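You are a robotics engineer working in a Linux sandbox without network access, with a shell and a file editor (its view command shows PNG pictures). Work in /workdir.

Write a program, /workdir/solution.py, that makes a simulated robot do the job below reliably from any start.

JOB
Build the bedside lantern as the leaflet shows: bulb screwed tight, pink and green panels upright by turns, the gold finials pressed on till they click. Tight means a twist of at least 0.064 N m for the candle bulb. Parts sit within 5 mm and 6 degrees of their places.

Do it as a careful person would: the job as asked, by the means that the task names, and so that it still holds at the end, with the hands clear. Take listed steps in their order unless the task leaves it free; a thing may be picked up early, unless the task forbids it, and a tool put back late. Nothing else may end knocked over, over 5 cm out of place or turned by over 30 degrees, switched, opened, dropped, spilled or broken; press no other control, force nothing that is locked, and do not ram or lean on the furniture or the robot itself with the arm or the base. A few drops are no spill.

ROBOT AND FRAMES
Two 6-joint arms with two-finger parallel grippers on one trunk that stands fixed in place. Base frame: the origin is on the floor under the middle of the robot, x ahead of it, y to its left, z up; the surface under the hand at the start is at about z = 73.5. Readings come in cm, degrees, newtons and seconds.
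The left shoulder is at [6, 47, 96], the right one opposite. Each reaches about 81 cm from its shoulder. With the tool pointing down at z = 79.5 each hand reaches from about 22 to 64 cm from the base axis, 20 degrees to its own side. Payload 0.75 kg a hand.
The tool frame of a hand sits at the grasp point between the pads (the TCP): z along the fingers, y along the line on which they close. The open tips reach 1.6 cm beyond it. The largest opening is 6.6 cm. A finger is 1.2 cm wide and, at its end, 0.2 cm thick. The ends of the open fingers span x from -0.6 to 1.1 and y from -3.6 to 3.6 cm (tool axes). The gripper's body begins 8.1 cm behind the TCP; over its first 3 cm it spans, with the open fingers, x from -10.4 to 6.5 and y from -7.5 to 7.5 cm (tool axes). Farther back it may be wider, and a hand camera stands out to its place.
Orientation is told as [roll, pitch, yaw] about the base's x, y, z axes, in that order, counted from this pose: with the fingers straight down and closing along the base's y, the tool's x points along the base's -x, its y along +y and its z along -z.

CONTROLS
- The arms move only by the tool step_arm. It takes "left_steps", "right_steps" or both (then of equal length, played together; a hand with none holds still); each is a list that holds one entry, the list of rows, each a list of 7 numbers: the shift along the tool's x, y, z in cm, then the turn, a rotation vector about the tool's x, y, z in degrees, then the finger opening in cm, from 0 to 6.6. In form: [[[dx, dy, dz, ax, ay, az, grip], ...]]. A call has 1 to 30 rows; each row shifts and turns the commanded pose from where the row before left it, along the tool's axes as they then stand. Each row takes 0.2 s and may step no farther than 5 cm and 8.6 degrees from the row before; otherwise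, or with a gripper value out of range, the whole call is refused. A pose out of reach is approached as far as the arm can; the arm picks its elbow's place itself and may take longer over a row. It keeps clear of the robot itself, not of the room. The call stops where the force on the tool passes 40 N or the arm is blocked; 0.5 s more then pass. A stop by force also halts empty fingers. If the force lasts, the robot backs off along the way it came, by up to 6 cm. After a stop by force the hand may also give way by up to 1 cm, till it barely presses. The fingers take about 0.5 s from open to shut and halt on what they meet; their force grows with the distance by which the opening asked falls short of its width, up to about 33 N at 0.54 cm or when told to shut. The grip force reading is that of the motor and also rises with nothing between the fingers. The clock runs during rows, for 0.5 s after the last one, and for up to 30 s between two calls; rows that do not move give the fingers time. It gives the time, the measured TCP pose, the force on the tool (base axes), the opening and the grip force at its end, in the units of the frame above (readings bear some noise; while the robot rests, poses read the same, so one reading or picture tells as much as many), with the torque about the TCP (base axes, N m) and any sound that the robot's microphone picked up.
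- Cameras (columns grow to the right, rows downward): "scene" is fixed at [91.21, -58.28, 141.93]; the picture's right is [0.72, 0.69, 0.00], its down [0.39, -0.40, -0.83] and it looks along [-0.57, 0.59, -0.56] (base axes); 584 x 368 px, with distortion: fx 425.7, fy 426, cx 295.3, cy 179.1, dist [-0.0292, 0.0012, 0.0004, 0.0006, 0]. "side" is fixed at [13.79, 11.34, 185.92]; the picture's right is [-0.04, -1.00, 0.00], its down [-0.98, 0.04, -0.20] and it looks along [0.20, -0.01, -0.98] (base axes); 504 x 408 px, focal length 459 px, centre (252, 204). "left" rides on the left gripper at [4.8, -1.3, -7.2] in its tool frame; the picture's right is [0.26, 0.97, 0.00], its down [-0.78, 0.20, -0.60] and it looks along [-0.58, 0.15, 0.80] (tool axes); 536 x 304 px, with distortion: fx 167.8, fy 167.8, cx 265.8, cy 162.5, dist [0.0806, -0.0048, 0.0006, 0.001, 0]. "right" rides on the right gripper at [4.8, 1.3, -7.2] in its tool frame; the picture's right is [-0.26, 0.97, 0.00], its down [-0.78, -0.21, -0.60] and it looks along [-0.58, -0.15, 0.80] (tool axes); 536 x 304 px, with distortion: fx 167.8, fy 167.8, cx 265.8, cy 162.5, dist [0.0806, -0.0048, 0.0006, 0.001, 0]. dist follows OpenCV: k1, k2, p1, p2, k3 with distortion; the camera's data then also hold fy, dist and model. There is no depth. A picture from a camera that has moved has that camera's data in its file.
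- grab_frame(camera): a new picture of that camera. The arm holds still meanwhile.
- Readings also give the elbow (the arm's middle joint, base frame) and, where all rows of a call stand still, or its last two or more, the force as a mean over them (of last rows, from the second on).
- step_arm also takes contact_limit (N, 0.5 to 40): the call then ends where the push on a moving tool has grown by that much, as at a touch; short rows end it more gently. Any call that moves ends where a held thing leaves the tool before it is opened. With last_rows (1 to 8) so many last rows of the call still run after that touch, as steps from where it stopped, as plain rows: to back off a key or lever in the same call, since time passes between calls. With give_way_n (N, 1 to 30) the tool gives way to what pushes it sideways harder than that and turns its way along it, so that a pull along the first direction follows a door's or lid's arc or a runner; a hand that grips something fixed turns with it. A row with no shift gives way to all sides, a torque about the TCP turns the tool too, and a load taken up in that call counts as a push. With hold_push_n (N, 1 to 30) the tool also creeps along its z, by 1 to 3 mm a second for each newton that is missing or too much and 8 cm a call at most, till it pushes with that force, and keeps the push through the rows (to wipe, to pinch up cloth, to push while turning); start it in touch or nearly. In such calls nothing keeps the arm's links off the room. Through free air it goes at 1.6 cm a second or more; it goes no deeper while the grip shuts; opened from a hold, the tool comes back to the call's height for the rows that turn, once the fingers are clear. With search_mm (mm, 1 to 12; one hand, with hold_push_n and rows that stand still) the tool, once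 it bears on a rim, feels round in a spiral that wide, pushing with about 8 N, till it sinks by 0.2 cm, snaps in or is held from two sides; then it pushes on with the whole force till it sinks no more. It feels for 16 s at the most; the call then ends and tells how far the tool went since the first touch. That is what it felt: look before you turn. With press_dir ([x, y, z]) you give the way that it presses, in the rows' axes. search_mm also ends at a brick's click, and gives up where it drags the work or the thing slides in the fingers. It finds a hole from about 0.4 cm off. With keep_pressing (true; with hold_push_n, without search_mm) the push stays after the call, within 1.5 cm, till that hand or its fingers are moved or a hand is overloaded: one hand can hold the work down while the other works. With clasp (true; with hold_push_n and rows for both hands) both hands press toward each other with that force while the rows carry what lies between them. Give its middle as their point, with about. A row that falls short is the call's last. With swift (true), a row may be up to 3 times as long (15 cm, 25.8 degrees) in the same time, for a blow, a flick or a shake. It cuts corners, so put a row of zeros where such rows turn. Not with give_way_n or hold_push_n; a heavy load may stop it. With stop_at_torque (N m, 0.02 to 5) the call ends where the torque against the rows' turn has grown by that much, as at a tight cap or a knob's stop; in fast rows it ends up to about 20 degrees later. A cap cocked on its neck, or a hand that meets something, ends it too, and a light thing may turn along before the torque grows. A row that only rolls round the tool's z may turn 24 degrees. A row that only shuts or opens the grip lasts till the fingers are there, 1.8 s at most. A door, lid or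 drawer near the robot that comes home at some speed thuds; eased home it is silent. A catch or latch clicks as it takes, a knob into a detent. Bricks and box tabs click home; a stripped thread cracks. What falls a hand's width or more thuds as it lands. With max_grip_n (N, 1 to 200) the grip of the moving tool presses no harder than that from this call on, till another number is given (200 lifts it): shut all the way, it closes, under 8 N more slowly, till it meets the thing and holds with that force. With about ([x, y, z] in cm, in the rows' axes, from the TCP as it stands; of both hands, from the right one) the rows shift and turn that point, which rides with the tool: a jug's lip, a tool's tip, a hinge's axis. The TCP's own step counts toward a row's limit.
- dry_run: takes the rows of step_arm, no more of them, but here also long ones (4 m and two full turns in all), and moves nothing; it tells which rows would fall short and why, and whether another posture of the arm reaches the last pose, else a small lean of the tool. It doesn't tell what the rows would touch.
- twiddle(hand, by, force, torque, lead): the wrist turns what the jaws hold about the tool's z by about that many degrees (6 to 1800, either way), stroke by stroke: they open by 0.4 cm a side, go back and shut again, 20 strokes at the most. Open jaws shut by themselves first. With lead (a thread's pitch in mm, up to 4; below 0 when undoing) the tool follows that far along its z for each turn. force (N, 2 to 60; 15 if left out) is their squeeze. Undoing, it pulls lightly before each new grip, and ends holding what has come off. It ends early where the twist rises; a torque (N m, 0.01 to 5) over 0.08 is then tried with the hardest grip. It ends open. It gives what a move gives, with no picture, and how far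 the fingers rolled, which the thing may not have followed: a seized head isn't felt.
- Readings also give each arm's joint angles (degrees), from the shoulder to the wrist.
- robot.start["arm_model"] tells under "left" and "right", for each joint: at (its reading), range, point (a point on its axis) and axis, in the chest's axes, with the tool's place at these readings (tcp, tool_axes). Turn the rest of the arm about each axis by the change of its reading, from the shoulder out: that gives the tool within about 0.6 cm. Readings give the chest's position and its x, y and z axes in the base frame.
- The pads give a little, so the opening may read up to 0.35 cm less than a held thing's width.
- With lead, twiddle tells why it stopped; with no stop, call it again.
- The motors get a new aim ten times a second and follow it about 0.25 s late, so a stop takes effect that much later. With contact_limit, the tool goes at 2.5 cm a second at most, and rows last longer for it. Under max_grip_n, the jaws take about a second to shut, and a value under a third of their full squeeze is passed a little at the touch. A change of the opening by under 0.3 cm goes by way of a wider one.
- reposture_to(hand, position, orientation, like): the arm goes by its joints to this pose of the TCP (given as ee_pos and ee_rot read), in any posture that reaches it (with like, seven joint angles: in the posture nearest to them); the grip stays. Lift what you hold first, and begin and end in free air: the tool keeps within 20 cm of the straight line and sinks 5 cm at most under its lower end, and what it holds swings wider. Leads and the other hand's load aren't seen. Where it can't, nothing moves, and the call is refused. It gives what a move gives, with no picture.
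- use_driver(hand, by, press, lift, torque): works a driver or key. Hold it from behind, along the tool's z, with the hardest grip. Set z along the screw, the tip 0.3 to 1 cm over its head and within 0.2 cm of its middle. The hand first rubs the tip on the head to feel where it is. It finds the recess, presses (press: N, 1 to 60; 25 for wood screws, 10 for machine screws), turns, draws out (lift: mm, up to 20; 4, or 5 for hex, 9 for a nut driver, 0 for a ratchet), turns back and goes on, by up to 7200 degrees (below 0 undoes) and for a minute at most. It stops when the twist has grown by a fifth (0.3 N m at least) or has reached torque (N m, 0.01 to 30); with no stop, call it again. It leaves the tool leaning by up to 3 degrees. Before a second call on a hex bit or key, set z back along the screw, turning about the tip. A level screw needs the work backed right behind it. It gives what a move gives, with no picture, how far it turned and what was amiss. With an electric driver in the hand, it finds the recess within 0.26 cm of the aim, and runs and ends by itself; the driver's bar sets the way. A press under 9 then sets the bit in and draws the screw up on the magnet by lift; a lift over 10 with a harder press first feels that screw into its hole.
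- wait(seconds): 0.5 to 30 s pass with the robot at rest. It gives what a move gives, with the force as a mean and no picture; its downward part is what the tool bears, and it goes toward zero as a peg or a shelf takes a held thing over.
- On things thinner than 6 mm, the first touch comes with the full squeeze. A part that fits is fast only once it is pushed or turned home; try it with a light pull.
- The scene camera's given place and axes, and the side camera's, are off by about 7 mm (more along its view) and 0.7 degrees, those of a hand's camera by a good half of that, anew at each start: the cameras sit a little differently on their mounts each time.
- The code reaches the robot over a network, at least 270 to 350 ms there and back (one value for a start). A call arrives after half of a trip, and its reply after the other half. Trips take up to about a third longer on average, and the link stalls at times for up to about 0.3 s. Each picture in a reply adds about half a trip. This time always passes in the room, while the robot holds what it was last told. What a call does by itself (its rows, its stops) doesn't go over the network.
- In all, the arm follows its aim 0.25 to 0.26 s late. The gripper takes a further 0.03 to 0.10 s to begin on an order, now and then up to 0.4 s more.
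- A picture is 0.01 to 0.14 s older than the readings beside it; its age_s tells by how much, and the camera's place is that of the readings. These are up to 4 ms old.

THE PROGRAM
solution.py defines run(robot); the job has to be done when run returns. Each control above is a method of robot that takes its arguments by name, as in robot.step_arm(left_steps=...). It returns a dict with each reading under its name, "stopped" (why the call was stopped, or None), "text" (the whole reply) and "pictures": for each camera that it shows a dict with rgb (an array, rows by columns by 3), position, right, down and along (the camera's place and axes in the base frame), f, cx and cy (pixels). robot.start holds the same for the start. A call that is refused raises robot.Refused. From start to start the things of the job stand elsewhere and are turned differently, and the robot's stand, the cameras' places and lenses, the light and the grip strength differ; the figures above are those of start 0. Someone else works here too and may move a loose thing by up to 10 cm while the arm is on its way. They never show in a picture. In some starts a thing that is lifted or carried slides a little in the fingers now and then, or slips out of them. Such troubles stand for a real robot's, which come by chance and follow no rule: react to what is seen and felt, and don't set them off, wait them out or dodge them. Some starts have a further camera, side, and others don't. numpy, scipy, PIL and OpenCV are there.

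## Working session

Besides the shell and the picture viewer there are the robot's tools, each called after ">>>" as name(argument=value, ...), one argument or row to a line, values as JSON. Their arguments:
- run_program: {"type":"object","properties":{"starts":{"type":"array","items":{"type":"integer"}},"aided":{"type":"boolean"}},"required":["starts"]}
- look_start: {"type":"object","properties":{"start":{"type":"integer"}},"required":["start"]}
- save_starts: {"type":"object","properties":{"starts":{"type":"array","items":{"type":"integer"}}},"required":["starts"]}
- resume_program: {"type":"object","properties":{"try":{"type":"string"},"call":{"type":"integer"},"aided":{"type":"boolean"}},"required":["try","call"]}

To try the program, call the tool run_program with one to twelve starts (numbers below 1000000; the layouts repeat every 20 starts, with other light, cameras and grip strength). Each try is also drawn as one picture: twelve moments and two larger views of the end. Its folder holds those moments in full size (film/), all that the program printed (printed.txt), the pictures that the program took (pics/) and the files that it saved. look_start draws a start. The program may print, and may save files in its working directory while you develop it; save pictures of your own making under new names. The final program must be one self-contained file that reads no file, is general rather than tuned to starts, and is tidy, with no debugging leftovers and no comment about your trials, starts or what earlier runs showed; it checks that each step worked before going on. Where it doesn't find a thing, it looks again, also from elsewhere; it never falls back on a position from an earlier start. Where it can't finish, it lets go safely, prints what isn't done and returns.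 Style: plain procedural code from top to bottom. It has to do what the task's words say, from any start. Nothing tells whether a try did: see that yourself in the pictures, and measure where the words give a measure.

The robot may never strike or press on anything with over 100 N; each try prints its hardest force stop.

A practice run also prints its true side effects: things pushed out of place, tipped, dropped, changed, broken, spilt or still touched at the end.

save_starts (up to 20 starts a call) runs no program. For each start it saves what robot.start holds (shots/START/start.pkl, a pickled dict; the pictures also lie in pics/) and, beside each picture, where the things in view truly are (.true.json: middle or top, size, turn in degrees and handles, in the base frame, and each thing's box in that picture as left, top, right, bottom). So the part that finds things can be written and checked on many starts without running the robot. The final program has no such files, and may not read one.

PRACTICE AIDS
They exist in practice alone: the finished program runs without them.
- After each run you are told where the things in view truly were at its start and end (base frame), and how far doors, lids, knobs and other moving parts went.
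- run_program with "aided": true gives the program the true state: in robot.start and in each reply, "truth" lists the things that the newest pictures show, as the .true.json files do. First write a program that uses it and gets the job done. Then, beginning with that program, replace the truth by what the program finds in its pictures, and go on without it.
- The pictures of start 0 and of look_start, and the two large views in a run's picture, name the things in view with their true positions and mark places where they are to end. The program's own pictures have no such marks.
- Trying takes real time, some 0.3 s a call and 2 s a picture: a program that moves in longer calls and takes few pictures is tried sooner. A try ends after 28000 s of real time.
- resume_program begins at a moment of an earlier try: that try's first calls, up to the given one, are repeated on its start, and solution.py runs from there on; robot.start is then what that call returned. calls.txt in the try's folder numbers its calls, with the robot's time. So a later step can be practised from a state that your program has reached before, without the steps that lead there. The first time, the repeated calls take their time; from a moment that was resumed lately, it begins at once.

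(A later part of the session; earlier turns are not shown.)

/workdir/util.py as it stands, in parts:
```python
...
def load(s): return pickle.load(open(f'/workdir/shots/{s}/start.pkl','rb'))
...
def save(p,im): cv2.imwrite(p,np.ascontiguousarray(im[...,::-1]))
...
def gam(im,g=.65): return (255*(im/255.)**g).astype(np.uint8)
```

>>> run_program(
  starts=[180,183,187,188,192,193,194,195,196,197,198,199],
)

```text
start 180: the program ran to its end; ended at 1240 s after 709 calls; force stops 0; side effects: none; picture: runs/024_start180/film.png
truly, at the start (base frame, cm): lantern base middle [39.0, 9.4, 77.1], turned -89.0 degrees; lantern post middle [46.7, 24.5, 82.4], turned -89.0 degrees; plum blossom panel middle [46.0, 36.7, 81.2], turned -89.0 degrees; lantern post middle [43.6, 29.4, 82.4], turned -89.0 degrees; bamboo panel middle [38.0, 36.5, 81.2], turned -89.0 degrees; lantern post middle [39.9, 24.4, 82.4], turned -89.0 degrees; plum blossom panel middle [30.0, 36.4, 81.2], turned -89.0 degrees; lantern post middle [36.8, 29.3, 82.4], turned -89.0 degrees; bamboo panel middle [45.8, 45.2, 81.2], turned -89.0 degrees; lantern post middle [33.1, 24.2, 82.4], turned -89.0 degrees; plum blossom panel middle [37.8, 45.0, 81.2], turned -89.0 degrees; lantern post middle [30.0, 29.2, 82.4], turned -89.0 degrees; bamboo panel middle [29.8, 44.9, 81.2], turned -89.0 degrees; lantern crown middle [40.0, -14.7, 76.4], turned 7.0 degrees; gold finial middle [31.7, -26.3, 75.6], turned -89.0 degrees; gold finial middle [37.2, -26.2, 75.6], turned -89.0 degrees
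truly, at the end (base frame, cm): lantern base middle [39.0, 9.3, 77.1], turned -89.0 degrees; lantern post middle [45.8, 13.4, 84.4], turned -107.0 degrees; plum blossom panel middle [42.3, 15.4, 83.2], turned -29.0 degrees; lantern post middle [32.1, 5.2, 84.4], turned -105.0 degrees; bamboo panel middle [45.9, 9.4, 83.2], turned -89.0 degrees; lantern post middle [38.9, 17.3, 84.4], turned -103.0 degrees; plum blossom panel middle [42.5, 3.3, 83.2], turned -149.0 degrees; lantern post middle [46.0, 5.4, 84.4], turned -120.0 degrees; bamboo panel middle [35.6, 3.2, 83.2], turned -29.0 degrees; lantern post middle [39.1, 1.3, 84.4], turned -97.0 degrees; plum blossom panel middle [32.1, 9.1, 83.2], turned -89.0 degrees; lantern post middle [32.0, 13.2, 84.4], turned -94.0 degrees; bamboo panel middle [35.4, 15.2, 83.2], turned 31.0 degrees; lantern crown middle [39.0, 9.3, 92.2], turned 31.0 degrees; gold finial middle [45.9, 5.4, 92.6], turned 127.0 degrees; gold finial middle [38.8, 17.3, 92.6], turned -180.0 degrees
The lantern is built.

start 183: the program ran to its end; ended at 1221 s after 727 calls; force stops 0; side effects: none; picture: runs/024_start183/film.png
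truly, at the start (base frame, cm): lantern base middle [37.5, 0.0, 77.1], turned -90.0 degrees; lantern post middle [45.5, 15.0, 82.4], turned -90.0 degrees; plum blossom panel middle [45.0, 27.2, 81.2], turned -90.0 degrees; lantern post middle [42.5, 20.0, 82.4], turned -90.0 degrees; bamboo panel middle [37.0, 27.2, 81.2], turned -90.0 degrees; lantern post middle [38.7, 15.0, 82.4], turned -90.0 degrees; plum blossom panel middle [29.0, 27.2, 81.2], turned -90.0 degrees; lantern post middle [35.7, 20.0, 82.4], turned -90.0 degrees; bamboo panel middle [45.0, 35.7, 81.2], turned -90.0 degrees; lantern post middle [31.9, 15.0, 82.4], turned -90.0 degrees; plum blossom panel middle [37.0, 35.7, 81.2], turned -90.0 degrees; lantern post middle [28.9, 20.0, 82.4], turned -90.0 degrees; bamboo panel middle [29.0, 35.7, 81.2], turned -90.0 degrees; lantern crown middle [36.5, -22.5, 76.4], turned -90.0 degrees; gold finial middle [29.5, -35.5, 75.6], turned -90.0 degrees; gold finial middle [35.0, -35.5, 75.6], turned -90.0 degrees
truly, at the end (base frame, cm): lantern base middle [36.9, -0.8, 77.1], turned -88.0 degrees; lantern post middle [43.9, -4.6, 84.4], turned -79.0 degrees; plum blossom panel middle [30.0, -1.0, 83.2], turned -89.0 degrees; lantern post middle [30.0, -4.9, 84.4], turned -123.0 degrees; bamboo panel middle [43.8, -0.6, 83.2], turned -88.0 degrees; lantern post middle [29.8, 3.1, 84.4], turned -107.0 degrees; plum blossom panel middle [40.4, -6.3, 83.2], turned -148.0 degrees; lantern post middle [43.7, 3.4, 84.4], turned -103.0 degrees; bamboo panel middle [33.5, -6.8, 83.2], turned -28.0 degrees; lantern post middle [37.1, -8.8, 84.4], turned -102.0 degrees; plum blossom panel middle [40.3, 5.3, 83.2], turned -29.0 degrees; lantern post middle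 [36.7, 7.3, 84.4], turned -83.0 degrees; bamboo panel middle [33.0, 5.4, 83.2], turned 32.0 degrees; lantern crown middle [36.9, -0.8, 92.2], turned -29.0 degrees; gold finial middle [37.1, -8.8, 92.6], turned -19.0 degrees; gold finial middle [44.0, -4.5, 92.6], turned 83.0 degrees
Trouble: the pink 2 isn't where it was.
The lantern is built.

start 187: the program ran to its end; ended at 1334 s after 750 calls; force stops 0; side effects: none; picture: runs/024_start187/film.png
truly, at the start (base frame, cm): lantern base middle [37.9, -0.7, 77.1], turned -91.0 degrees; lantern post middle [46.0, 14.2, 82.4], turned -91.0 degrees; plum blossom panel middle [45.6, 26.4, 81.2], turned -91.0 degrees; lantern post middle [43.1, 19.2, 82.4], turned -91.0 degrees; bamboo panel middle [37.6, 26.5, 81.2], turned -91.0 degrees; lantern post middle [39.2, 14.3, 82.4], turned -91.0 degrees; plum blossom panel middle [29.6, 26.6, 81.2], turned -91.0 degrees; lantern post middle [36.3, 19.3, 82.4], turned -91.0 degrees; bamboo panel middle [45.7, 34.9, 81.2], turned -91.0 degrees; lantern post middle [32.4, 14.3, 82.4], turned -91.0 degrees; plum blossom panel middle [37.7, 35.0, 81.2], turned -91.0 degrees; lantern post middle [29.5, 19.4, 82.4], turned -91.0 degrees; bamboo panel middle [29.7, 35.1, 81.2], turned -91.0 degrees; lantern crown middle [36.7, -23.2, 76.4], turned -91.0 degrees; gold finial middle [29.5, -36.1, 75.6], turned -91.0 degrees; gold finial middle [35.0, -36.2, 75.6], turned -91.0 degrees
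truly, at the end (base frame, cm): lantern base middle [37.9, -1.0, 77.1], turned -91.0 degrees; lantern post middle [37.7, -9.0, 84.4], turned -104.0 degrees; plum blossom panel middle [41.5, 4.9, 83.2], turned -32.0 degrees; lantern post middle [44.9, 2.9, 84.4], turned -108.0 degrees; bamboo panel middle [34.2, -6.8, 83.2], turned -32.0 degrees; lantern post middle [38.1, 7.1, 84.4], turned -98.0 degrees; plum blossom panel middle [41.2, -7.0, 83.2], turned -151.0 degrees; lantern post middle [30.8, -4.8, 84.4], turned -127.0 degrees; bamboo panel middle [44.8, -1.2, 83.2], turned -92.0 degrees; lantern post middle [44.7, -5.1, 84.4], turned -103.0 degrees; plum blossom panel middle [30.9, -0.8, 83.2], turned -91.0 degrees; lantern post middle [31.0, 3.2, 84.4], turned -87.0 degrees; bamboo panel middle [34.5, 5.1, 83.2], turned 29.0 degrees; lantern crown middle [37.9, -0.9, 92.2], turned -31.0 degrees; gold finial middle [31.0, 3.2, 92.6], turned 176.0 degrees; gold finial middle [38.1, 7.0, 92.6], turned 155.0 degrees
The lantern is built.

start 188: the program ran to its end; ended at 1446 s after 820 calls; force stops 0; side effects: none; picture: runs/024_start188/film.png
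truly, at the start (base frame, cm): lantern base middle [48.9, -4.9, 77.1], turned -4.0 degrees; lantern post middle [52.0, 10.6, 82.4], turned -90.0 degrees; plum blossom panel middle [51.5, 22.8, 81.2], turned -90.0 degrees; lantern post middle [49.0, 15.6, 82.4], turned -90.0 degrees; bamboo panel middle [43.5, 22.8, 81.2], turned -90.0 degrees; lantern post middle [45.2, 10.6, 82.4], turned -90.0 degrees; plum blossom panel middle [35.5, 22.8, 81.2], turned -90.0 degrees; lantern post middle [42.2, 15.6, 82.4], turned -90.0 degrees; bamboo panel middle [51.5, 31.3, 81.2], turned -90.0 degrees; lantern post middle [38.4, 10.6, 82.4], turned -90.0 degrees; plum blossom panel middle [43.5, 31.3, 81.2], turned -90.0 degrees; lantern post middle [35.4, 15.6, 82.4], turned -90.0 degrees; bamboo panel middle [35.5, 31.3, 81.2], turned -90.0 degrees; lantern crown middle [42.9, -26.9, 76.4], turned -90.0 degrees; gold finial middle [35.9, -39.9, 75.6], turned -90.0 degrees; gold finial middle [45.1, -42.3, 75.6], turned 148.0 degrees
truly, at the end (base frame, cm): lantern base middle [44.7, -1.3, 77.1], turned -1.0 degrees; lantern post middle [40.8, 5.7, 84.4], turned -91.0 degrees; plum blossom panel middle [38.7, -4.7, 83.2], turned -60.0 degrees; lantern post middle [52.7, -1.3, 84.4], turned -95.0 degrees; bamboo panel middle [44.6, -8.2, 83.2], turned 179.0 degrees; lantern post middle [40.6, -8.2, 84.4], turned -102.0 degrees; plum blossom panel middle [50.6, -4.8, 83.2], turned -121.0 degrees; lantern post middle [48.7, 5.6, 84.4], turned -92.0 degrees; bamboo panel middle [50.7, 2.1, 83.2], turned -60.0 degrees; lantern post middle [48.6, -8.2, 84.4], turned -117.0 degrees; plum blossom panel middle [44.7, 5.7, 83.2], turned 0.0 degrees; lantern post middle [36.7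, -1.2, 84.4], turned -94.0 degrees; bamboo panel middle [38.7, 2.3, 83.2], turned -121.0 degrees; lantern crown middle [44.7, -1.3, 92.2], turned -61.0 degrees; gold finial middle [52.7, -1.3, 92.6], turned 90.0 degrees; gold finial middle [40.8, 5.7, 92.6], turned 40.0 degrees
The lantern is built.

start 192: the program ran to its end; ended at 1307 s after 732 calls; force stops 0; side effects: none; picture: runs/024_start192/film.png
truly, at the start (base frame, cm): lantern base middle [38.0, 5.3, 77.1], turned -90.0 degrees; lantern post middle [46.1, 20.3, 82.4], turned -90.0 degrees; plum blossom panel middle [45.7, 32.5, 81.2], turned -90.0 degrees; lantern post middle [43.1, 25.3, 82.4], turned -90.0 degrees; bamboo panel middle [37.7, 32.5, 81.2], turned -90.0 degrees; lantern post middle [39.3, 20.3, 82.4], turned -90.0 degrees; plum blossom panel middle [29.7, 32.6, 81.2], turned -90.0 degrees; lantern post middle [36.3, 25.3, 82.4], turned -90.0 degrees; bamboo panel middle [45.7, 41.0, 81.2], turned -90.0 degrees; lantern post middle [32.5, 20.3, 82.4], turned -90.0 degrees; plum blossom panel middle [37.7, 41.0, 81.2], turned -90.0 degrees; lantern post middle [29.5, 25.4, 82.4], turned -90.0 degrees; bamboo panel middle [29.7, 41.1, 81.2], turned -90.0 degrees; lantern crown middle [45.1, -18.6, 76.4], turned 5.0 degrees; gold finial middle [30.3, -26.5, 75.6], turned -49.0 degrees; gold finial middle [33.0, -30.7, 75.6], turned -5.0 degrees
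truly, at the end (base frame, cm): lantern base middle [37.8, 5.7, 77.1], turned -90.0 degrees; lantern post middle [30.9, 9.7, 84.4], turned -101.0 degrees; plum blossom panel middle [30.9, 5.6, 83.2], turned -90.0 degrees; lantern post middle [37.8, -2.3, 84.4], turned -114.0 degrees; bamboo panel middle [44.7, 5.7, 83.2], turned -90.0 degrees; lantern post middle [44.7, 9.7, 84.4], turned -98.0 degrees; plum blossom panel middle [41.3, -0.3, 83.2], turned -150.0 degrees; lantern post middle [30.9, 1.7, 84.4], turned -129.0 degrees; bamboo panel middle [34.3, -0.3, 83.2], turned -30.0 degrees; lantern post middle [44.7, 1.7, 84.4], turned -102.0 degrees; plum blossom panel middle [41.2, 11.7, 83.2], turned -30.0 degrees; lantern post middle [37.8, 13.7, 84.4], turned -97.0 degrees; bamboo panel middle [34.3, 11.7, 83.2], turned 30.0 degrees; lantern crown middle [37.8, 5.7, 92.2], turned -90.0 degrees; gold finial middle [37.8, 13.7, 92.6], turned 148.0 degrees; gold finial middle [30.9, 9.6, 92.6], turned -35.0 degrees
The lantern is built.

start 193: the program ran to its end; ended at 1245 s after 703 calls; force stops 0; side effects: none; picture: runs/024_start193/film.png
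truly, at the start (base frame, cm): lantern base middle [28.8, 3.1, 77.1], turned -91.0 degrees; lantern post middle [37.0, 18.0, 82.4], turned -91.0 degrees; plum blossom panel middle [36.6, 30.2, 81.2], turned -91.0 degrees; lantern post middle [34.1, 23.0, 82.4], turned -91.0 degrees; bamboo panel middle [28.6, 30.3, 81.2], turned -91.0 degrees; lantern post middle [30.2, 18.0, 82.4], turned -91.0 degrees; plum blossom panel middle [20.7, 30.4, 81.2], turned -91.0 degrees; lantern post middle [27.3, 23.1, 82.4], turned -91.0 degrees; bamboo panel middle [36.8, 38.7, 81.2], turned -91.0 degrees; lantern post middle [23.4, 18.1, 82.4], turned -91.0 degrees; plum blossom panel middle [28.8, 38.8, 81.2], turned -91.0 degrees; lantern post middle [20.5, 23.2, 82.4], turned -91.0 degrees; bamboo panel middle [20.8, 38.9, 81.2], turned -91.0 degrees; lantern crown middle [27.5, -19.4, 76.4], turned -91.0 degrees; gold finial middle [20.4, -32.3, 75.6], turned -91.0 degrees; gold finial middle [27.6, -35.3, 75.6], turned 51.0 degrees
truly, at the end (base frame, cm): lantern base middle [28.4, 3.6, 77.1], turned -91.0 degrees; lantern post middle [21.4, -0.2, 84.4], turned -123.0 degrees; plum blossom panel middle [31.8, -2.4, 83.2], turned -151.0 degrees; lantern post middle [35.4, 7.5, 84.4], turned -103.0 degrees; bamboo panel middle [24.8, -2.3, 83.2], turned -31.0 degrees; lantern post middle [21.5, 7.7, 84.4], turned -118.0 degrees; plum blossom panel middle [21.4, 3.7, 83.2], turned -91.0 degrees; lantern post middle [35.2, -0.5, 84.4], turned -86.0 degrees; bamboo panel middle [25.1, 9.7, 83.2], turned -151.0 degrees; lantern post middle [28.2, -4.4, 84.4], turned -103.0 degrees; plum blossom panel middle [32.0, 9.5, 83.2], turned -31.0 degrees; lantern post middle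 [28.5, 11.6, 84.4], turned -82.0 degrees; bamboo panel middle [35.6, 3.4, 83.2], turned -91.0 degrees; lantern crown middle [28.4, 3.6, 92.2], turned -31.0 degrees; gold finial middle [28.2, -4.4, 92.6], turned -132.0 degrees; gold finial middle [28.5, 11.6, 92.6], turned -65.0 degrees
The lantern is built.

start 194: the program ran to its end; ended at 1888 s after 1096 calls; force stops 0; side effects: none; picture: runs/024_start194/film.png
truly, at the start (base frame, cm): lantern base middle [42.9, 5.7, 77.1], turned -91.0 degrees; lantern post middle [51.1, 20.6, 82.4], turned -91.0 degrees; plum blossom panel middle [50.8, 32.8, 81.2], turned -91.0 degrees; lantern post middle [48.2, 25.6, 82.4], turned -91.0 degrees; bamboo panel middle [42.8, 32.9, 81.2], turned -91.0 degrees; lantern post middle [44.3, 20.7, 82.4], turned -91.0 degrees; plum blossom panel middle [34.8, 33.0, 81.2], turned -91.0 degrees; lantern post middle [41.4, 25.7, 82.4], turned -91.0 degrees; bamboo panel middle [50.9, 41.3, 81.2], turned -91.0 degrees; lantern post middle [37.5, 20.8, 82.4], turned -91.0 degrees; plum blossom panel middle [42.9, 41.4, 81.2], turned -91.0 degrees; lantern post middle [34.6, 25.8, 82.4], turned -91.0 degrees; bamboo panel middle [34.9, 41.5, 81.2], turned -91.0 degrees; lantern crown middle [41.6, -16.8, 76.4], turned -91.0 degrees; gold finial middle [36.8, -31.1, 75.6], turned -88.0 degrees; gold finial middle [41.7, -30.5, 75.6], turned 100.0 degrees
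truly, at the end (base frame, cm): lantern base middle [47.3, 4.5, 77.1], turned -65.0 degrees; lantern post middle [51.9, 11.0, 84.4], turned -60.0 degrees; plum blossom panel middle [32.7, -2.0, 74.6], turned -68.0 degrees; lantern post middle [43.9, 11.8, 84.4], turned -91.0 degrees; bamboo panel middle [53.3, 7.3, 83.2], turned -65.0 degrees; lantern post middle [39.3, 5.3, 84.4], turned -77.0 degrees; plum blossom panel middle [48.0, 11.4, 83.2], turned -5.0 degrees; lantern post middle [50.6, -2.7, 84.4], turned -98.0 degrees; bamboo panel middle [46.6, -2.4, 83.2], turned -5.0 degrees; lantern post middle [55.3, 3.8, 84.4], turned -76.0 degrees; plum blossom panel middle [53.0, 0.6, 83.2], turned 54.0 degrees; lantern post middle [42.7, -2.0, 84.4], turned -76.0 degrees; bamboo panel middle [41.6, 8.6, 83.2], turned -125.0 degrees; lantern crown middle [47.3, 4.5, 92.2], turned 175.0 degrees; gold finial middle [43.9, 11.8, 92.6], turned 173.0 degrees; gold finial middle [55.2, 3.7, 92.6], turned -24.0 degrees
Trouble: the pink 1 doesn't go into its place.
Trouble: the pink 1 doesn't go into its place.
Trouble: the fingers missed the pink 1.
Trouble: the fingers missed the pink 1.
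The lantern is built.

start 195: the program ran to its end; ended at 1292 s after 740 calls; force stops 0; side effects: none; picture: runs/024_start195/film.png
truly, at the start (base frame, cm): lantern base middle [37.5, 0.0, 77.1], turned -90.0 degrees; lantern post middle [45.5, 15.0, 82.4], turned -90.0 degrees; plum blossom panel middle [45.0, 27.2, 81.2], turned -90.0 degrees; lantern post middle [42.5, 20.0, 82.4], turned -90.0 degrees; bamboo panel middle [37.0, 27.2, 81.2], turned -90.0 degrees; lantern post middle [38.7, 15.0, 82.4], turned -90.0 degrees; plum blossom panel middle [29.0, 27.2, 81.2], turned -90.0 degrees; lantern post middle [35.7, 20.0, 82.4], turned -90.0 degrees; bamboo panel middle [45.0, 35.7, 81.2], turned -90.0 degrees; lantern post middle [31.9, 15.0, 82.4], turned -90.0 degrees; plum blossom panel middle [37.0, 35.7, 81.2], turned -90.0 degrees; lantern post middle [28.9, 20.0, 82.4], turned -90.0 degrees; bamboo panel middle [29.0, 35.7, 81.2], turned -90.0 degrees; lantern crown middle [36.5, -22.5, 76.4], turned -90.0 degrees; gold finial middle [29.5, -35.5, 75.6], turned -90.0 degrees; gold finial middle [34.4, -37.5, 75.6], turned 96.0 degrees
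truly, at the end (base frame, cm): lantern base middle [37.3, -0.5, 77.1], turned -91.0 degrees; lantern post middle [44.1, -4.5, 84.4], turned -102.0 degrees; plum blossom panel middle [30.4, -0.4, 83.2], turned -91.0 degrees; lantern post middle [30.3, -4.4, 84.4], turned -128.0 degrees; bamboo panel middle [33.8, -6.4, 83.2], turned -31.0 degrees; lantern post middle [30.4, 3.6, 84.4], turned -95.0 degrees; plum blossom panel middle [40.6, -6.5, 83.2], turned -151.0 degrees; lantern post middle [44.2, 3.5, 84.4], turned -103.0 degrees; bamboo panel middle [44.2, -0.5, 83.2], turned -90.0 degrees; lantern post middle [37.2, -8.5, 84.4], turned -100.0 degrees; plum blossom panel middle [40.8, 5.5, 83.2], turned -31.0 degrees; lantern post middle [37.3, 7.5, 84.4], turned -86.0 degrees; bamboo panel middle [33.9, 5.6, 83.2], turned 30.0 degrees; lantern crown middle [37.3, -0.5, 92.2], turned -30.0 degrees; gold finial middle [37.3, 7.5, 92.6], turned 145.0 degrees; gold finial middle [30.4, 3.6, 92.6], turned 1.0 degrees
The lantern is built.

start 196: the program ran to its end; ended at 1316 s after 745 calls; force stops 0; side effects: none; picture: runs/024_start196/film.png
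truly, at the start (base frame, cm): lantern base middle [38.0, 11.4, 77.1], turned -91.0 degrees; lantern post middle [46.1, 26.3, 82.4], turned -91.0 degrees; plum blossom panel middle [45.7, 38.5, 81.2], turned -91.0 degrees; lantern post middle [43.1, 31.4, 82.4], turned -91.0 degrees; bamboo panel middle [37.7, 38.6, 81.2], turned -91.0 degrees; lantern post middle [39.3, 26.4, 82.4], turned -91.0 degrees; plum blossom panel middle [29.7, 38.7, 81.2], turned -91.0 degrees; lantern post middle [36.3, 31.4, 82.4], turned -91.0 degrees; bamboo panel middle [45.8, 47.0, 81.2], turned -91.0 degrees; lantern post middle [32.5, 26.4, 82.4], turned -91.0 degrees; plum blossom panel middle [37.8, 47.1, 81.2], turned -91.0 degrees; lantern post middle [29.5, 31.5, 82.4], turned -91.0 degrees; bamboo panel middle [29.8, 47.2, 81.2], turned -91.0 degrees; lantern crown middle [36.8, -11.1, 76.4], turned -91.0 degrees; gold finial middle [29.6, -24.0, 75.6], turned -91.0 degrees; gold finial middle [34.0, -24.0, 75.6], turned -168.0 degrees
truly, at the end (base frame, cm): lantern base middle [37.3, 11.8, 77.1], turned -91.0 degrees; lantern post middle [44.4, 15.6, 84.4], turned -87.0 degrees; plum blossom panel middle [30.4, 11.9, 83.2], turned -91.0 degrees; lantern post middle [37.1, 3.7, 84.4], turned -121.0 degrees; bamboo panel middle [44.2, 11.6, 83.2], turned -92.0 degrees; lantern post middle [30.5, 15.9, 84.4], turned -106.0 degrees; plum blossom panel middle [40.6, 5.6, 83.2], turned 29.0 degrees; lantern post middle [44.2, 7.6, 84.4], turned -116.0 degrees; bamboo panel middle [33.8, 5.8, 83.2], turned 148.0 degrees; lantern post middle [30.3, 7.9, 84.4], turned -95.0 degrees; plum blossom panel middle [41.0, 17.6, 83.2], turned 148.0 degrees; lantern post middle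 [37.5, 19.8, 84.4], turned -83.0 degrees; bamboo panel middle [34.1, 17.8, 83.2], turned -151.0 degrees; lantern crown middle [37.3, 11.7, 92.2], turned -91.0 degrees; gold finial middle [44.4, 15.6, 92.6], turned -55.0 degrees; gold finial middle [44.2, 7.6, 92.6], turned 57.0 degrees
Trouble: the finial 2 isn't where it was.
The lantern is built.

start 197: the program ran to its end; ended at 1214 s after 731 calls; force stops 0; side effects: none; picture: runs/024_start197/film.png
truly, at the start (base frame, cm): lantern base middle [38.9, 7.0, 77.1], turned -89.0 degrees; lantern post middle [46.7, 22.1, 82.4], turned -89.0 degrees; plum blossom panel middle [46.1, 34.3, 81.2], turned -89.0 degrees; lantern post middle [43.7, 27.0, 82.4], turned -89.0 degrees; bamboo panel middle [38.1, 34.2, 81.2], turned -89.0 degrees; lantern post middle [39.9, 22.0, 82.4], turned -89.0 degrees; plum blossom panel middle [30.1, 34.1, 81.2], turned -89.0 degrees; lantern post middle [36.9, 27.0, 82.4], turned -89.0 degrees; bamboo panel middle [46.0, 42.8, 81.2], turned -89.0 degrees; lantern post middle [33.1, 21.9, 82.4], turned -89.0 degrees; plum blossom panel middle [38.0, 42.7, 81.2], turned -89.0 degrees; lantern post middle [30.1, 26.9, 82.4], turned -89.0 degrees; bamboo panel middle [30.0, 42.6, 81.2], turned -89.0 degrees; lantern crown middle [38.1, -15.5, 76.4], turned -89.0 degrees; gold finial middle [31.9, -29.2, 75.6], turned 116.0 degrees; gold finial middle [36.7, -28.5, 75.6], turned -89.0 degrees
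truly, at the end (base frame, cm): lantern base middle [38.5, 7.3, 77.1], turned -90.0 degrees; lantern post middle [31.6, 3.3, 84.4], turned -114.0 degrees; plum blossom panel middle [42.0, 1.3, 83.2], turned 31.0 degrees; lantern post middle [45.4, 11.4, 84.4], turned -124.0 degrees; bamboo panel middle [45.4, 7.3, 83.2], turned -90.0 degrees; lantern post middle [38.5, 15.3, 84.4], turned -114.0 degrees; plum blossom panel middle [42.0, 13.3, 83.2], turned -29.0 degrees; lantern post middle [38.6, -0.7, 84.4], turned -101.0 degrees; bamboo panel middle [35.1, 1.2, 83.2], turned -29.0 degrees; lantern post middle [45.5, 3.4, 84.4], turned -99.0 degrees; plum blossom panel middle [31.6, 7.3, 83.2], turned -89.0 degrees; lantern post middle [31.5, 11.2, 84.4], turned -100.0 degrees; bamboo panel middle [35.0, 13.2, 83.2], turned 31.0 degrees; lantern crown middle [38.5, 7.3, 92.2], turned 30.0 degrees; gold finial middle [38.5, -0.7, 92.6], turned 7.0 degrees; gold finial middle [45.5, 3.4, 92.6], turned 156.0 degrees
The lantern is built.

start 198: the program ran to its end; ended at 1282 s after 746 calls; force stops 0; side effects: none; picture: runs/024_start198/film.png
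truly, at the start (base frame, cm): lantern base middle [39.6, -0.1, 77.1], turned 84.0 degrees; lantern post middle [45.5, 15.0, 82.4], turned -90.0 degrees; plum blossom panel middle [45.0, 27.2, 81.2], turned -90.0 degrees; lantern post middle [42.5, 20.0, 82.4], turned -90.0 degrees; bamboo panel middle [37.0, 27.2, 81.2], turned -90.0 degrees; lantern post middle [38.7, 15.0, 82.4], turned -90.0 degrees; plum blossom panel middle [29.0, 27.2, 81.2], turned -90.0 degrees; lantern post middle [35.7, 20.0, 82.4], turned -90.0 degrees; bamboo panel middle [45.0, 35.7, 81.2], turned -90.0 degrees; lantern post middle [31.9, 15.0, 82.4], turned -90.0 degrees; plum blossom panel middle [37.0, 35.7, 81.2], turned -90.0 degrees; lantern post middle [28.9, 20.0, 82.4], turned -90.0 degrees; bamboo panel middle [29.0, 35.7, 81.2], turned -90.0 degrees; lantern crown middle [36.5, -22.5, 76.4], turned -90.0 degrees; gold finial middle [29.5, -35.5, 75.6], turned -90.0 degrees; gold finial middle [35.0, -35.5, 75.6], turned -90.0 degrees
truly, at the end (base frame, cm): lantern base middle [39.6, -0.1, 77.1], turned 84.0 degrees; lantern post middle [46.1, -4.8, 84.4], turned -86.0 degrees; plum blossom panel middle [32.7, 0.6, 83.2], turned -96.0 degrees; lantern post middle [32.3, -3.4, 84.4], turned -107.0 degrees; bamboo panel middle [46.5, -0.8, 83.2], turned -96.0 degrees; lantern post middle [40.4, 7.8, 84.4], turned -107.0 degrees; plum blossom panel middle [42.5, -6.4, 83.2], turned -156.0 degrees; lantern post middle [33.1, 4.5, 84.4], turned -110.0 degrees; bamboo panel middle [35.6, -5.8, 83.2], turned -36.0 degrees; lantern post middle [38.8, -8.1, 84.4], turned -105.0 degrees; plum blossom panel middle [43.6, 5.5, 83.2], turned -36.0 degrees; lantern post middle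 [46.9, 3.2, 84.4], turned -89.0 degrees; bamboo panel middle [36.8, 6.2, 83.2], turned 24.0 degrees; lantern crown middle [39.6, -0.1, 92.2], turned -36.0 degrees; gold finial middle [32.3, -3.4, 92.6], turned -129.0 degrees; gold finial middle [46.9, 3.2, 92.6], turned 96.0 degrees
The lantern is built.

start 199: the program ran to its end; ended at 1303 s after 723 calls; force stops 0; side effects: none; picture: runs/024_start199/film.png
truly, at the start (base frame, cm): lantern base middle [32.8, 3.0, 77.1], turned -88.0 degrees; lantern post middle [40.3, 18.3, 82.4], turned -88.0 degrees; plum blossom panel middle [39.4, 30.4, 81.2], turned -88.0 degrees; lantern post middle [37.2, 23.2, 82.4], turned -88.0 degrees; bamboo panel middle [31.4, 30.2, 81.2], turned -88.0 degrees; lantern post middle [33.5, 18.0, 82.4], turned -88.0 degrees; plum blossom panel middle [23.5, 29.9, 81.2], turned -88.0 degrees; lantern post middle [30.4, 22.9, 82.4], turned -88.0 degrees; bamboo panel middle [39.2, 38.9, 81.2], turned -88.0 degrees; lantern post middle [26.7, 17.8, 82.4], turned -88.0 degrees; plum blossom panel middle [31.2, 38.7, 81.2], turned -88.0 degrees; lantern post middle [23.6, 22.7, 82.4], turned -88.0 degrees; bamboo panel middle [23.2, 38.4, 81.2], turned -88.0 degrees; lantern crown middle [32.6, -19.5, 76.4], turned -88.0 degrees; gold finial middle [26.0, -32.7, 75.6], turned -88.0 degrees; gold finial middle [31.5, -32.6, 75.6], turned -88.0 degrees
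truly, at the end (base frame, cm): lantern base middle [32.5, 3.5, 77.1], turned -88.0 degrees; lantern post middle [25.5, 7.3, 84.4], turned -122.0 degrees; plum blossom panel middle [25.6, 3.3, 83.2], turned -88.0 degrees; lantern post middle [39.6, -0.3, 84.4], turned -100.0 degrees; bamboo panel middle [29.2, -2.6, 83.2], turned -29.0 degrees; lantern post middle [25.7, -0.6, 84.4], turned -100.0 degrees; plum blossom panel middle [36.2, -2.3, 83.2], turned -148.0 degrees; lantern post middle [39.4, 7.7, 84.4], turned -81.0 degrees; bamboo panel middle [29.0, 9.5, 83.2], turned -148.0 degrees; lantern post middle [32.8, -4.4, 84.4], turned -99.0 degrees; plum blossom panel middle [35.9, 9.6, 83.2], turned -28.0 degrees; lantern post middle [32.3, 11.5, 84.4], turned -74.0 degrees; bamboo panel middle [39.5, 3.7, 83.2], turned -89.0 degrees; lantern crown middle [32.5, 3.5, 92.2], turned -88.0 degrees; gold finial middle [25.5, 7.3, 92.6], turned 89.0 degrees; gold finial middle [39.4, 7.7, 92.6], turned 99.0 degrees
The lantern is built.
```

```bash
cd /workdir; ls runs/024_start194 runs/024_start194/film; ls runs/024_start194/pics | wc -l; head -c 600 runs/024_start194/calls.txt; wc -l runs/024_start194/calls.txt; cat runs/024_start194/pics/$(ls runs/024_start194/pics | grep json | sed -n 100p) | head -c 900
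```

```text
runs/024_start194:
calls.txt
film
film.png
pics
printed.txt
solution.py

runs/024_start194/film:
00_0s.png
01_78s.png
02_119s.png
03_202s.png
04_320s.png
05_439s.png
06_671s.png
07_876s.png
08_1078s.png
09_1328s.png
10_1557s.png
11_1888s.png
872
1 0.9 s reposture_to
2 1.9 s reposture_to
3 4.9 s step_arm
4 6.5 s step_arm
5 10.3 s step_arm
6 10.6 s grab_frame
7 12.7 s step_arm
8 13.0 s grab_frame
9 15.6 s step_arm
10 15.8 s grab_frame
11 18.2 s step_arm
12 18.5 s grab_frame
13 21.0 s step_arm
14 21.3 s grab_frame
15 23.5 s step_arm
16 23.7 s grab_frame
17 27.7 s step_arm
18 29.7 s step_arm
19 30.0 s grab_frame
20 32.2 s step_arm
21 32.4 s grab_frame
22 34.8 s step_arm
23 35.1 s grab_frame
24 38.1 s step_arm
25 38.4 s grab_frame
26 40.6 s step_arm
27 40.8 s grab_frame
28 42.8 s step_arm
29 43.1 s grab_frame
30 45.3 s step_arm
31 45.5 s g1096 runs/024_start194/calls.txt
{"position": [41.76, 0.81, 90.63], "right": [-0.9937, 0.1113, -0.0168], "down": [0.0814, 0.8135, 0.5759], "along": [0.0778, 0.5708, -0.8174], "f": 167.8, "cx": 265.8, "cy": 162.5, "fy": 167.8, "dist": [0.0806, -0.0048, 0.0006, 0.001, 0], "model": "radial", "age_s": 0.031}
```

View /workdir/runs/024_start194/film.png

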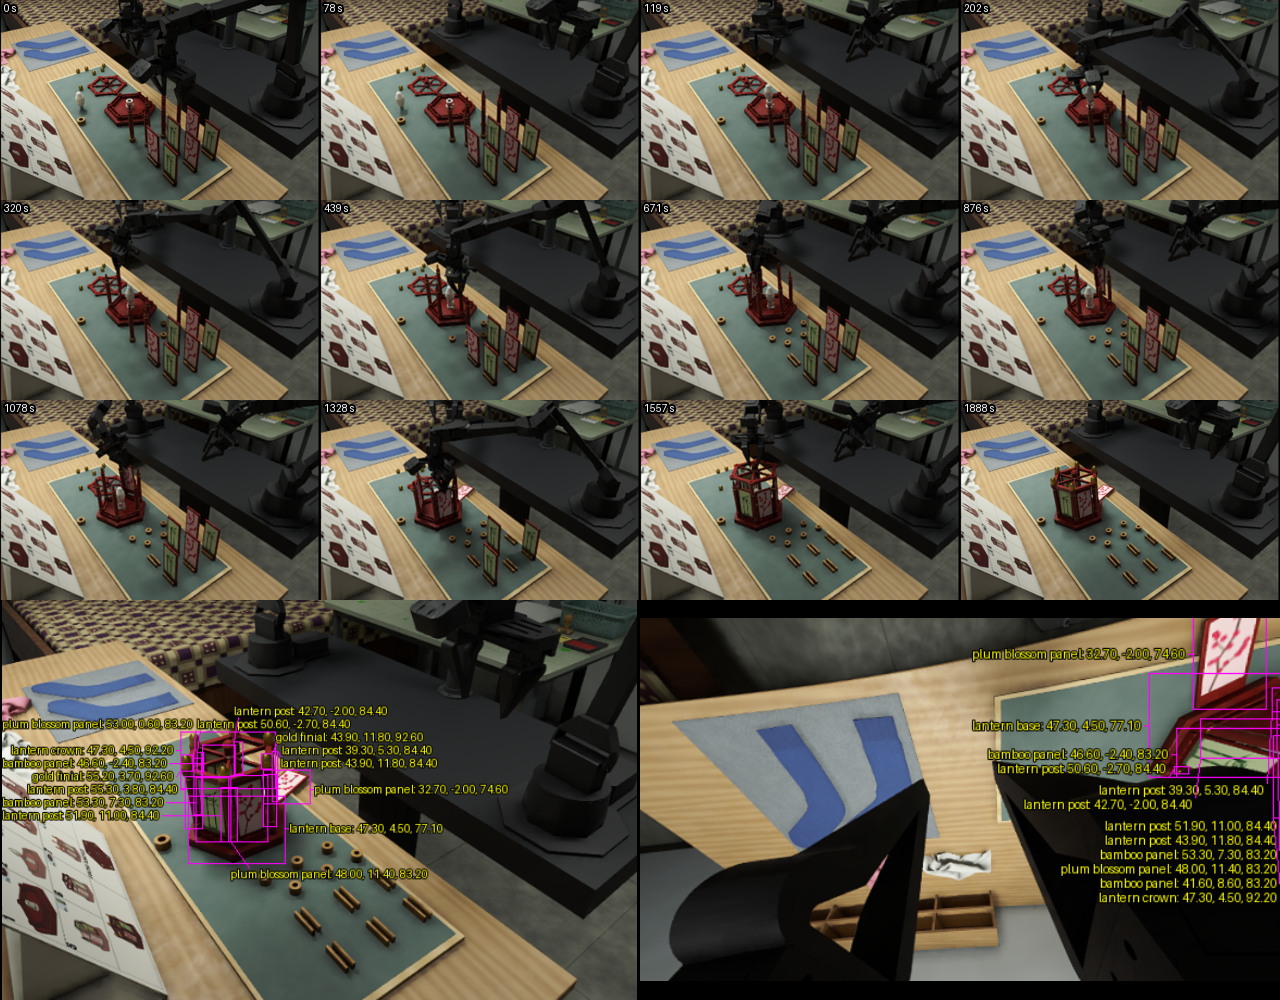

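```bash
cd /workdir && cat > t.py <<'E'
import json,glob,numpy as np
T={int(l.split()[0]):l.split()[1] for l in open('runs/024_start194/calls.txt')}
out=[]
for f in sorted(glob.glob('runs/024_start194/pics/*.json'),key=lambda f:int(f.split('/')[-1].split('_')[0])):
    n=f.split('/')[-1][:-5]; i=int(n.split('_')[0])
    if i and 560<float(T[i])<1130:
        j=json.load(open(f)); out.append('%s%s %.0fs %s'%(i,n.split('_')[1][0],float(T[i]),' '.join('%.1f'%x for x in j['position'])))
print(' | '.join(out))
E
python t.py
```

```text
Traceback (most recent call last):
  File "/workdir/t.py", line 6, in <module>
    if i and 560<float(T[i])<1130:
                       ~^^^
KeyError: 1101
```

```bash
cd /workdir && ls runs/024_start194/pics | grep png | sort -n | head -12 | tr '\n' ' '; ls runs/024_start194/pics | grep png | sort -n | tail -3; grep -c grab_frame runs/024_start194/calls.txt; cat > rp.py <<'E'
# pictures of a clean (unrecorded) try, matched to its calls
import json,glob,cv2,numpy as np
def try_pics(folder):
    calls=[(int(l.split()[0]),float(l.split()[1]),l.split()[3]) for l in open(folder+'/calls.txt')]
    fs=sorted(glob.glob(folder+'/pics/*.png'),key=lambda f:int(f.split('/')[-1].split('_')[0])); fs=[f for f in fs if '/000_' not in f]
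    return {c[0]:(c[1],f) for c,f in zip([c for c in calls if c[2]=='grab_frame'],fs)},calls
def read_pic(f):
    j=json.load(open(f[:-4]+'.json')); j['rgb']=cv2.imread(f)[...,::-1].copy(); return j,f[:-4].split('_')[-1]
E
cat > t.py <<'E'
from rp import *
P,_=try_pics('runs/024_start194'); out=[]
for i,(t,f) in P.items():
    if 560<t<1130:
        j,c=read_pic(f); out.append('%s%s %.0fs %s'%(i,c[0],t,' '.join('%.0f'%x for x in j['position'])))
print(' | '.join(out))
E
python t.py
```

```text
000_left.png 000_right.png 000_scene.png 000_side.png 007_right.png 010_right.png 012_right.png 015_right.png 017_right.png 020_right.png 024_left.png 026_left.png 1154_left.png
1156_left.png
1158_left.png
432
335r 561s 35 -2 94 | 338r 564s 35 -2 97 | 342l 574s 17 33 106 | 343r 574s 40 -6 115 | 345l 578s 17 33 106 | 346r 578s 40 -5 99 | 348l 581s 17 33 106 | 349r 582s 40 -5 96 | 351l 584s 17 33 106 | 352r 585s 40 -5 97 | 361l 604s 17 33 106 | 362r 605s 40 -5 96 | 372l 625s 17 33 106 | 373r 626s 40 -5 97 | 375l 628s 17 33 106 | 376r 629s 39 -6 97 | 384l 647s 17 33 106 | 385r 648s 40 -6 97 | 387l 650s 17 33 106 | 388r 651s 40 -6 96 | 390l 653s 17 33 106 | 391r 654s 39 -6 97 | 401l 675s 17 33 106 | 402r 675s 39 -7 97 | 404l 678s 17 33 106 | 405r 678s 39 -6 97 | 415l 700s 17 33 106 | 416r 700s 39 -7 97 | 425l 720s 17 33 106 | 426r 721s 39 -7 97 | 428l 724s 17 33 106 | 429r 724s 39 -6 98 | 438l 744s 17 33 106 | 439r 744s 39 -6 98 | 441l 747s 17 33 106 | 442r 748s 39 -6 98 | 451l 768s 17 33 106 | 452r 768s 39 -7 98 | 463r 794s 33 -13 119 | 465r 796s 38 -15 119 | 467r 799s 34 -7 118 | 469r 801s 28 -5 119 | 472l 810s 17 33 106 | 473r 810s 31 -3 115 | 475l 814s 17 33 106 | 476r 815s 31 -2 101 | 478l 818s 17 33 106 | 479r 818s 31 -2 98 | 488l 837s 17 33 106 | 489r 838s 31 -2 98 | 498l 858s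 17 33 106 | 499r 858s 31 -3 97 | 501l 861s 17 33 106 | 502r 862s 32 -3 97 | 510l 880s 17 33 106 | 511r 880s 32 -4 97 | 513l 882s 17 33 106 | 514r 883s 32 -4 97 | 522l 902s 17 33 106 | 523r 902s 32 -4 97 | 525l 905s 17 33 106 | 526r 906s 33 -4 96 | 534l 923s 17 33 106 | 535r 924s 33 -5 96 | 543l 942s 17 33 106 | 544r 943s 33 -5 96 | 546l 946s 17 33 106 | 547r 946s 33 -5 96 | 555l 964s 17 33 106 | 556r 965s 33 -5 96 | 558l 968s 17 33 106 | 559r 968s 34 -6 96 | 567l 986s 17 33 106 | 568r 987s 35 -6 96 | 570l 990s 17 33 106 | 571r 990s 35 -7 96 | 581l 1016s 26 -2 110 | 583l 1019s 33 1 109 | 585l 1021s 38 9 111 | 587l 1024s 30 9 110 | 590l 1033s 18 32 106 | 591r 1034s 35 -6 114 | 593l 1038s 18 32 106 | 594r 1038s 35 -7 98 | 596l 1041s 18 32 106 | 597r 1042s 36 -8 95 | 606l 1061s 18 32 106 | 607r 1061s 36 -7 95 | 609l 1064s 18 32 106 | 610r 1065s 38 -9 95 | 618l 1083s 18 32 106 | 619r 1084s 38 -9 95 | 628l 1100s 18 32 106 | 629r 1101s 42 -9 93 | 631l 1104s 18 32 106 | 632r 1104s 42 -9 101 | 634r 1108s 44 -6 103 | 636r 1110s 44 -6 97 | 638r 1113s 44 -6 94 | 640r 1115s 44 -6 94 | 646l 1128s 29 -1 109
```

```bash
cd /workdir && cat > t.py <<'E'
from rp import *
from util import *
P,_=try_pics('runs/024_start194')
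def im(i,box=None,k=1):
    j,c=read_pic(P[i][1]); a=gam(j['rgb'],.7)
    if box: a=a[box[1]:box[3],box[0]:box[2]]
    a=cv2.resize(a,None,fx=k,fy=k,interpolation=cv2.INTER_CUBIC).copy(); cv2.putText(a,str(i),(3,14),0,.5,(255,255,0),1); return a
save('v/a.png',np.vstack([np.hstack([im(i) for i in r]) for r in ((338,345,346),(352,361,362),(385,451,452))]))
E
python t.py
```

```text
(no output)
```

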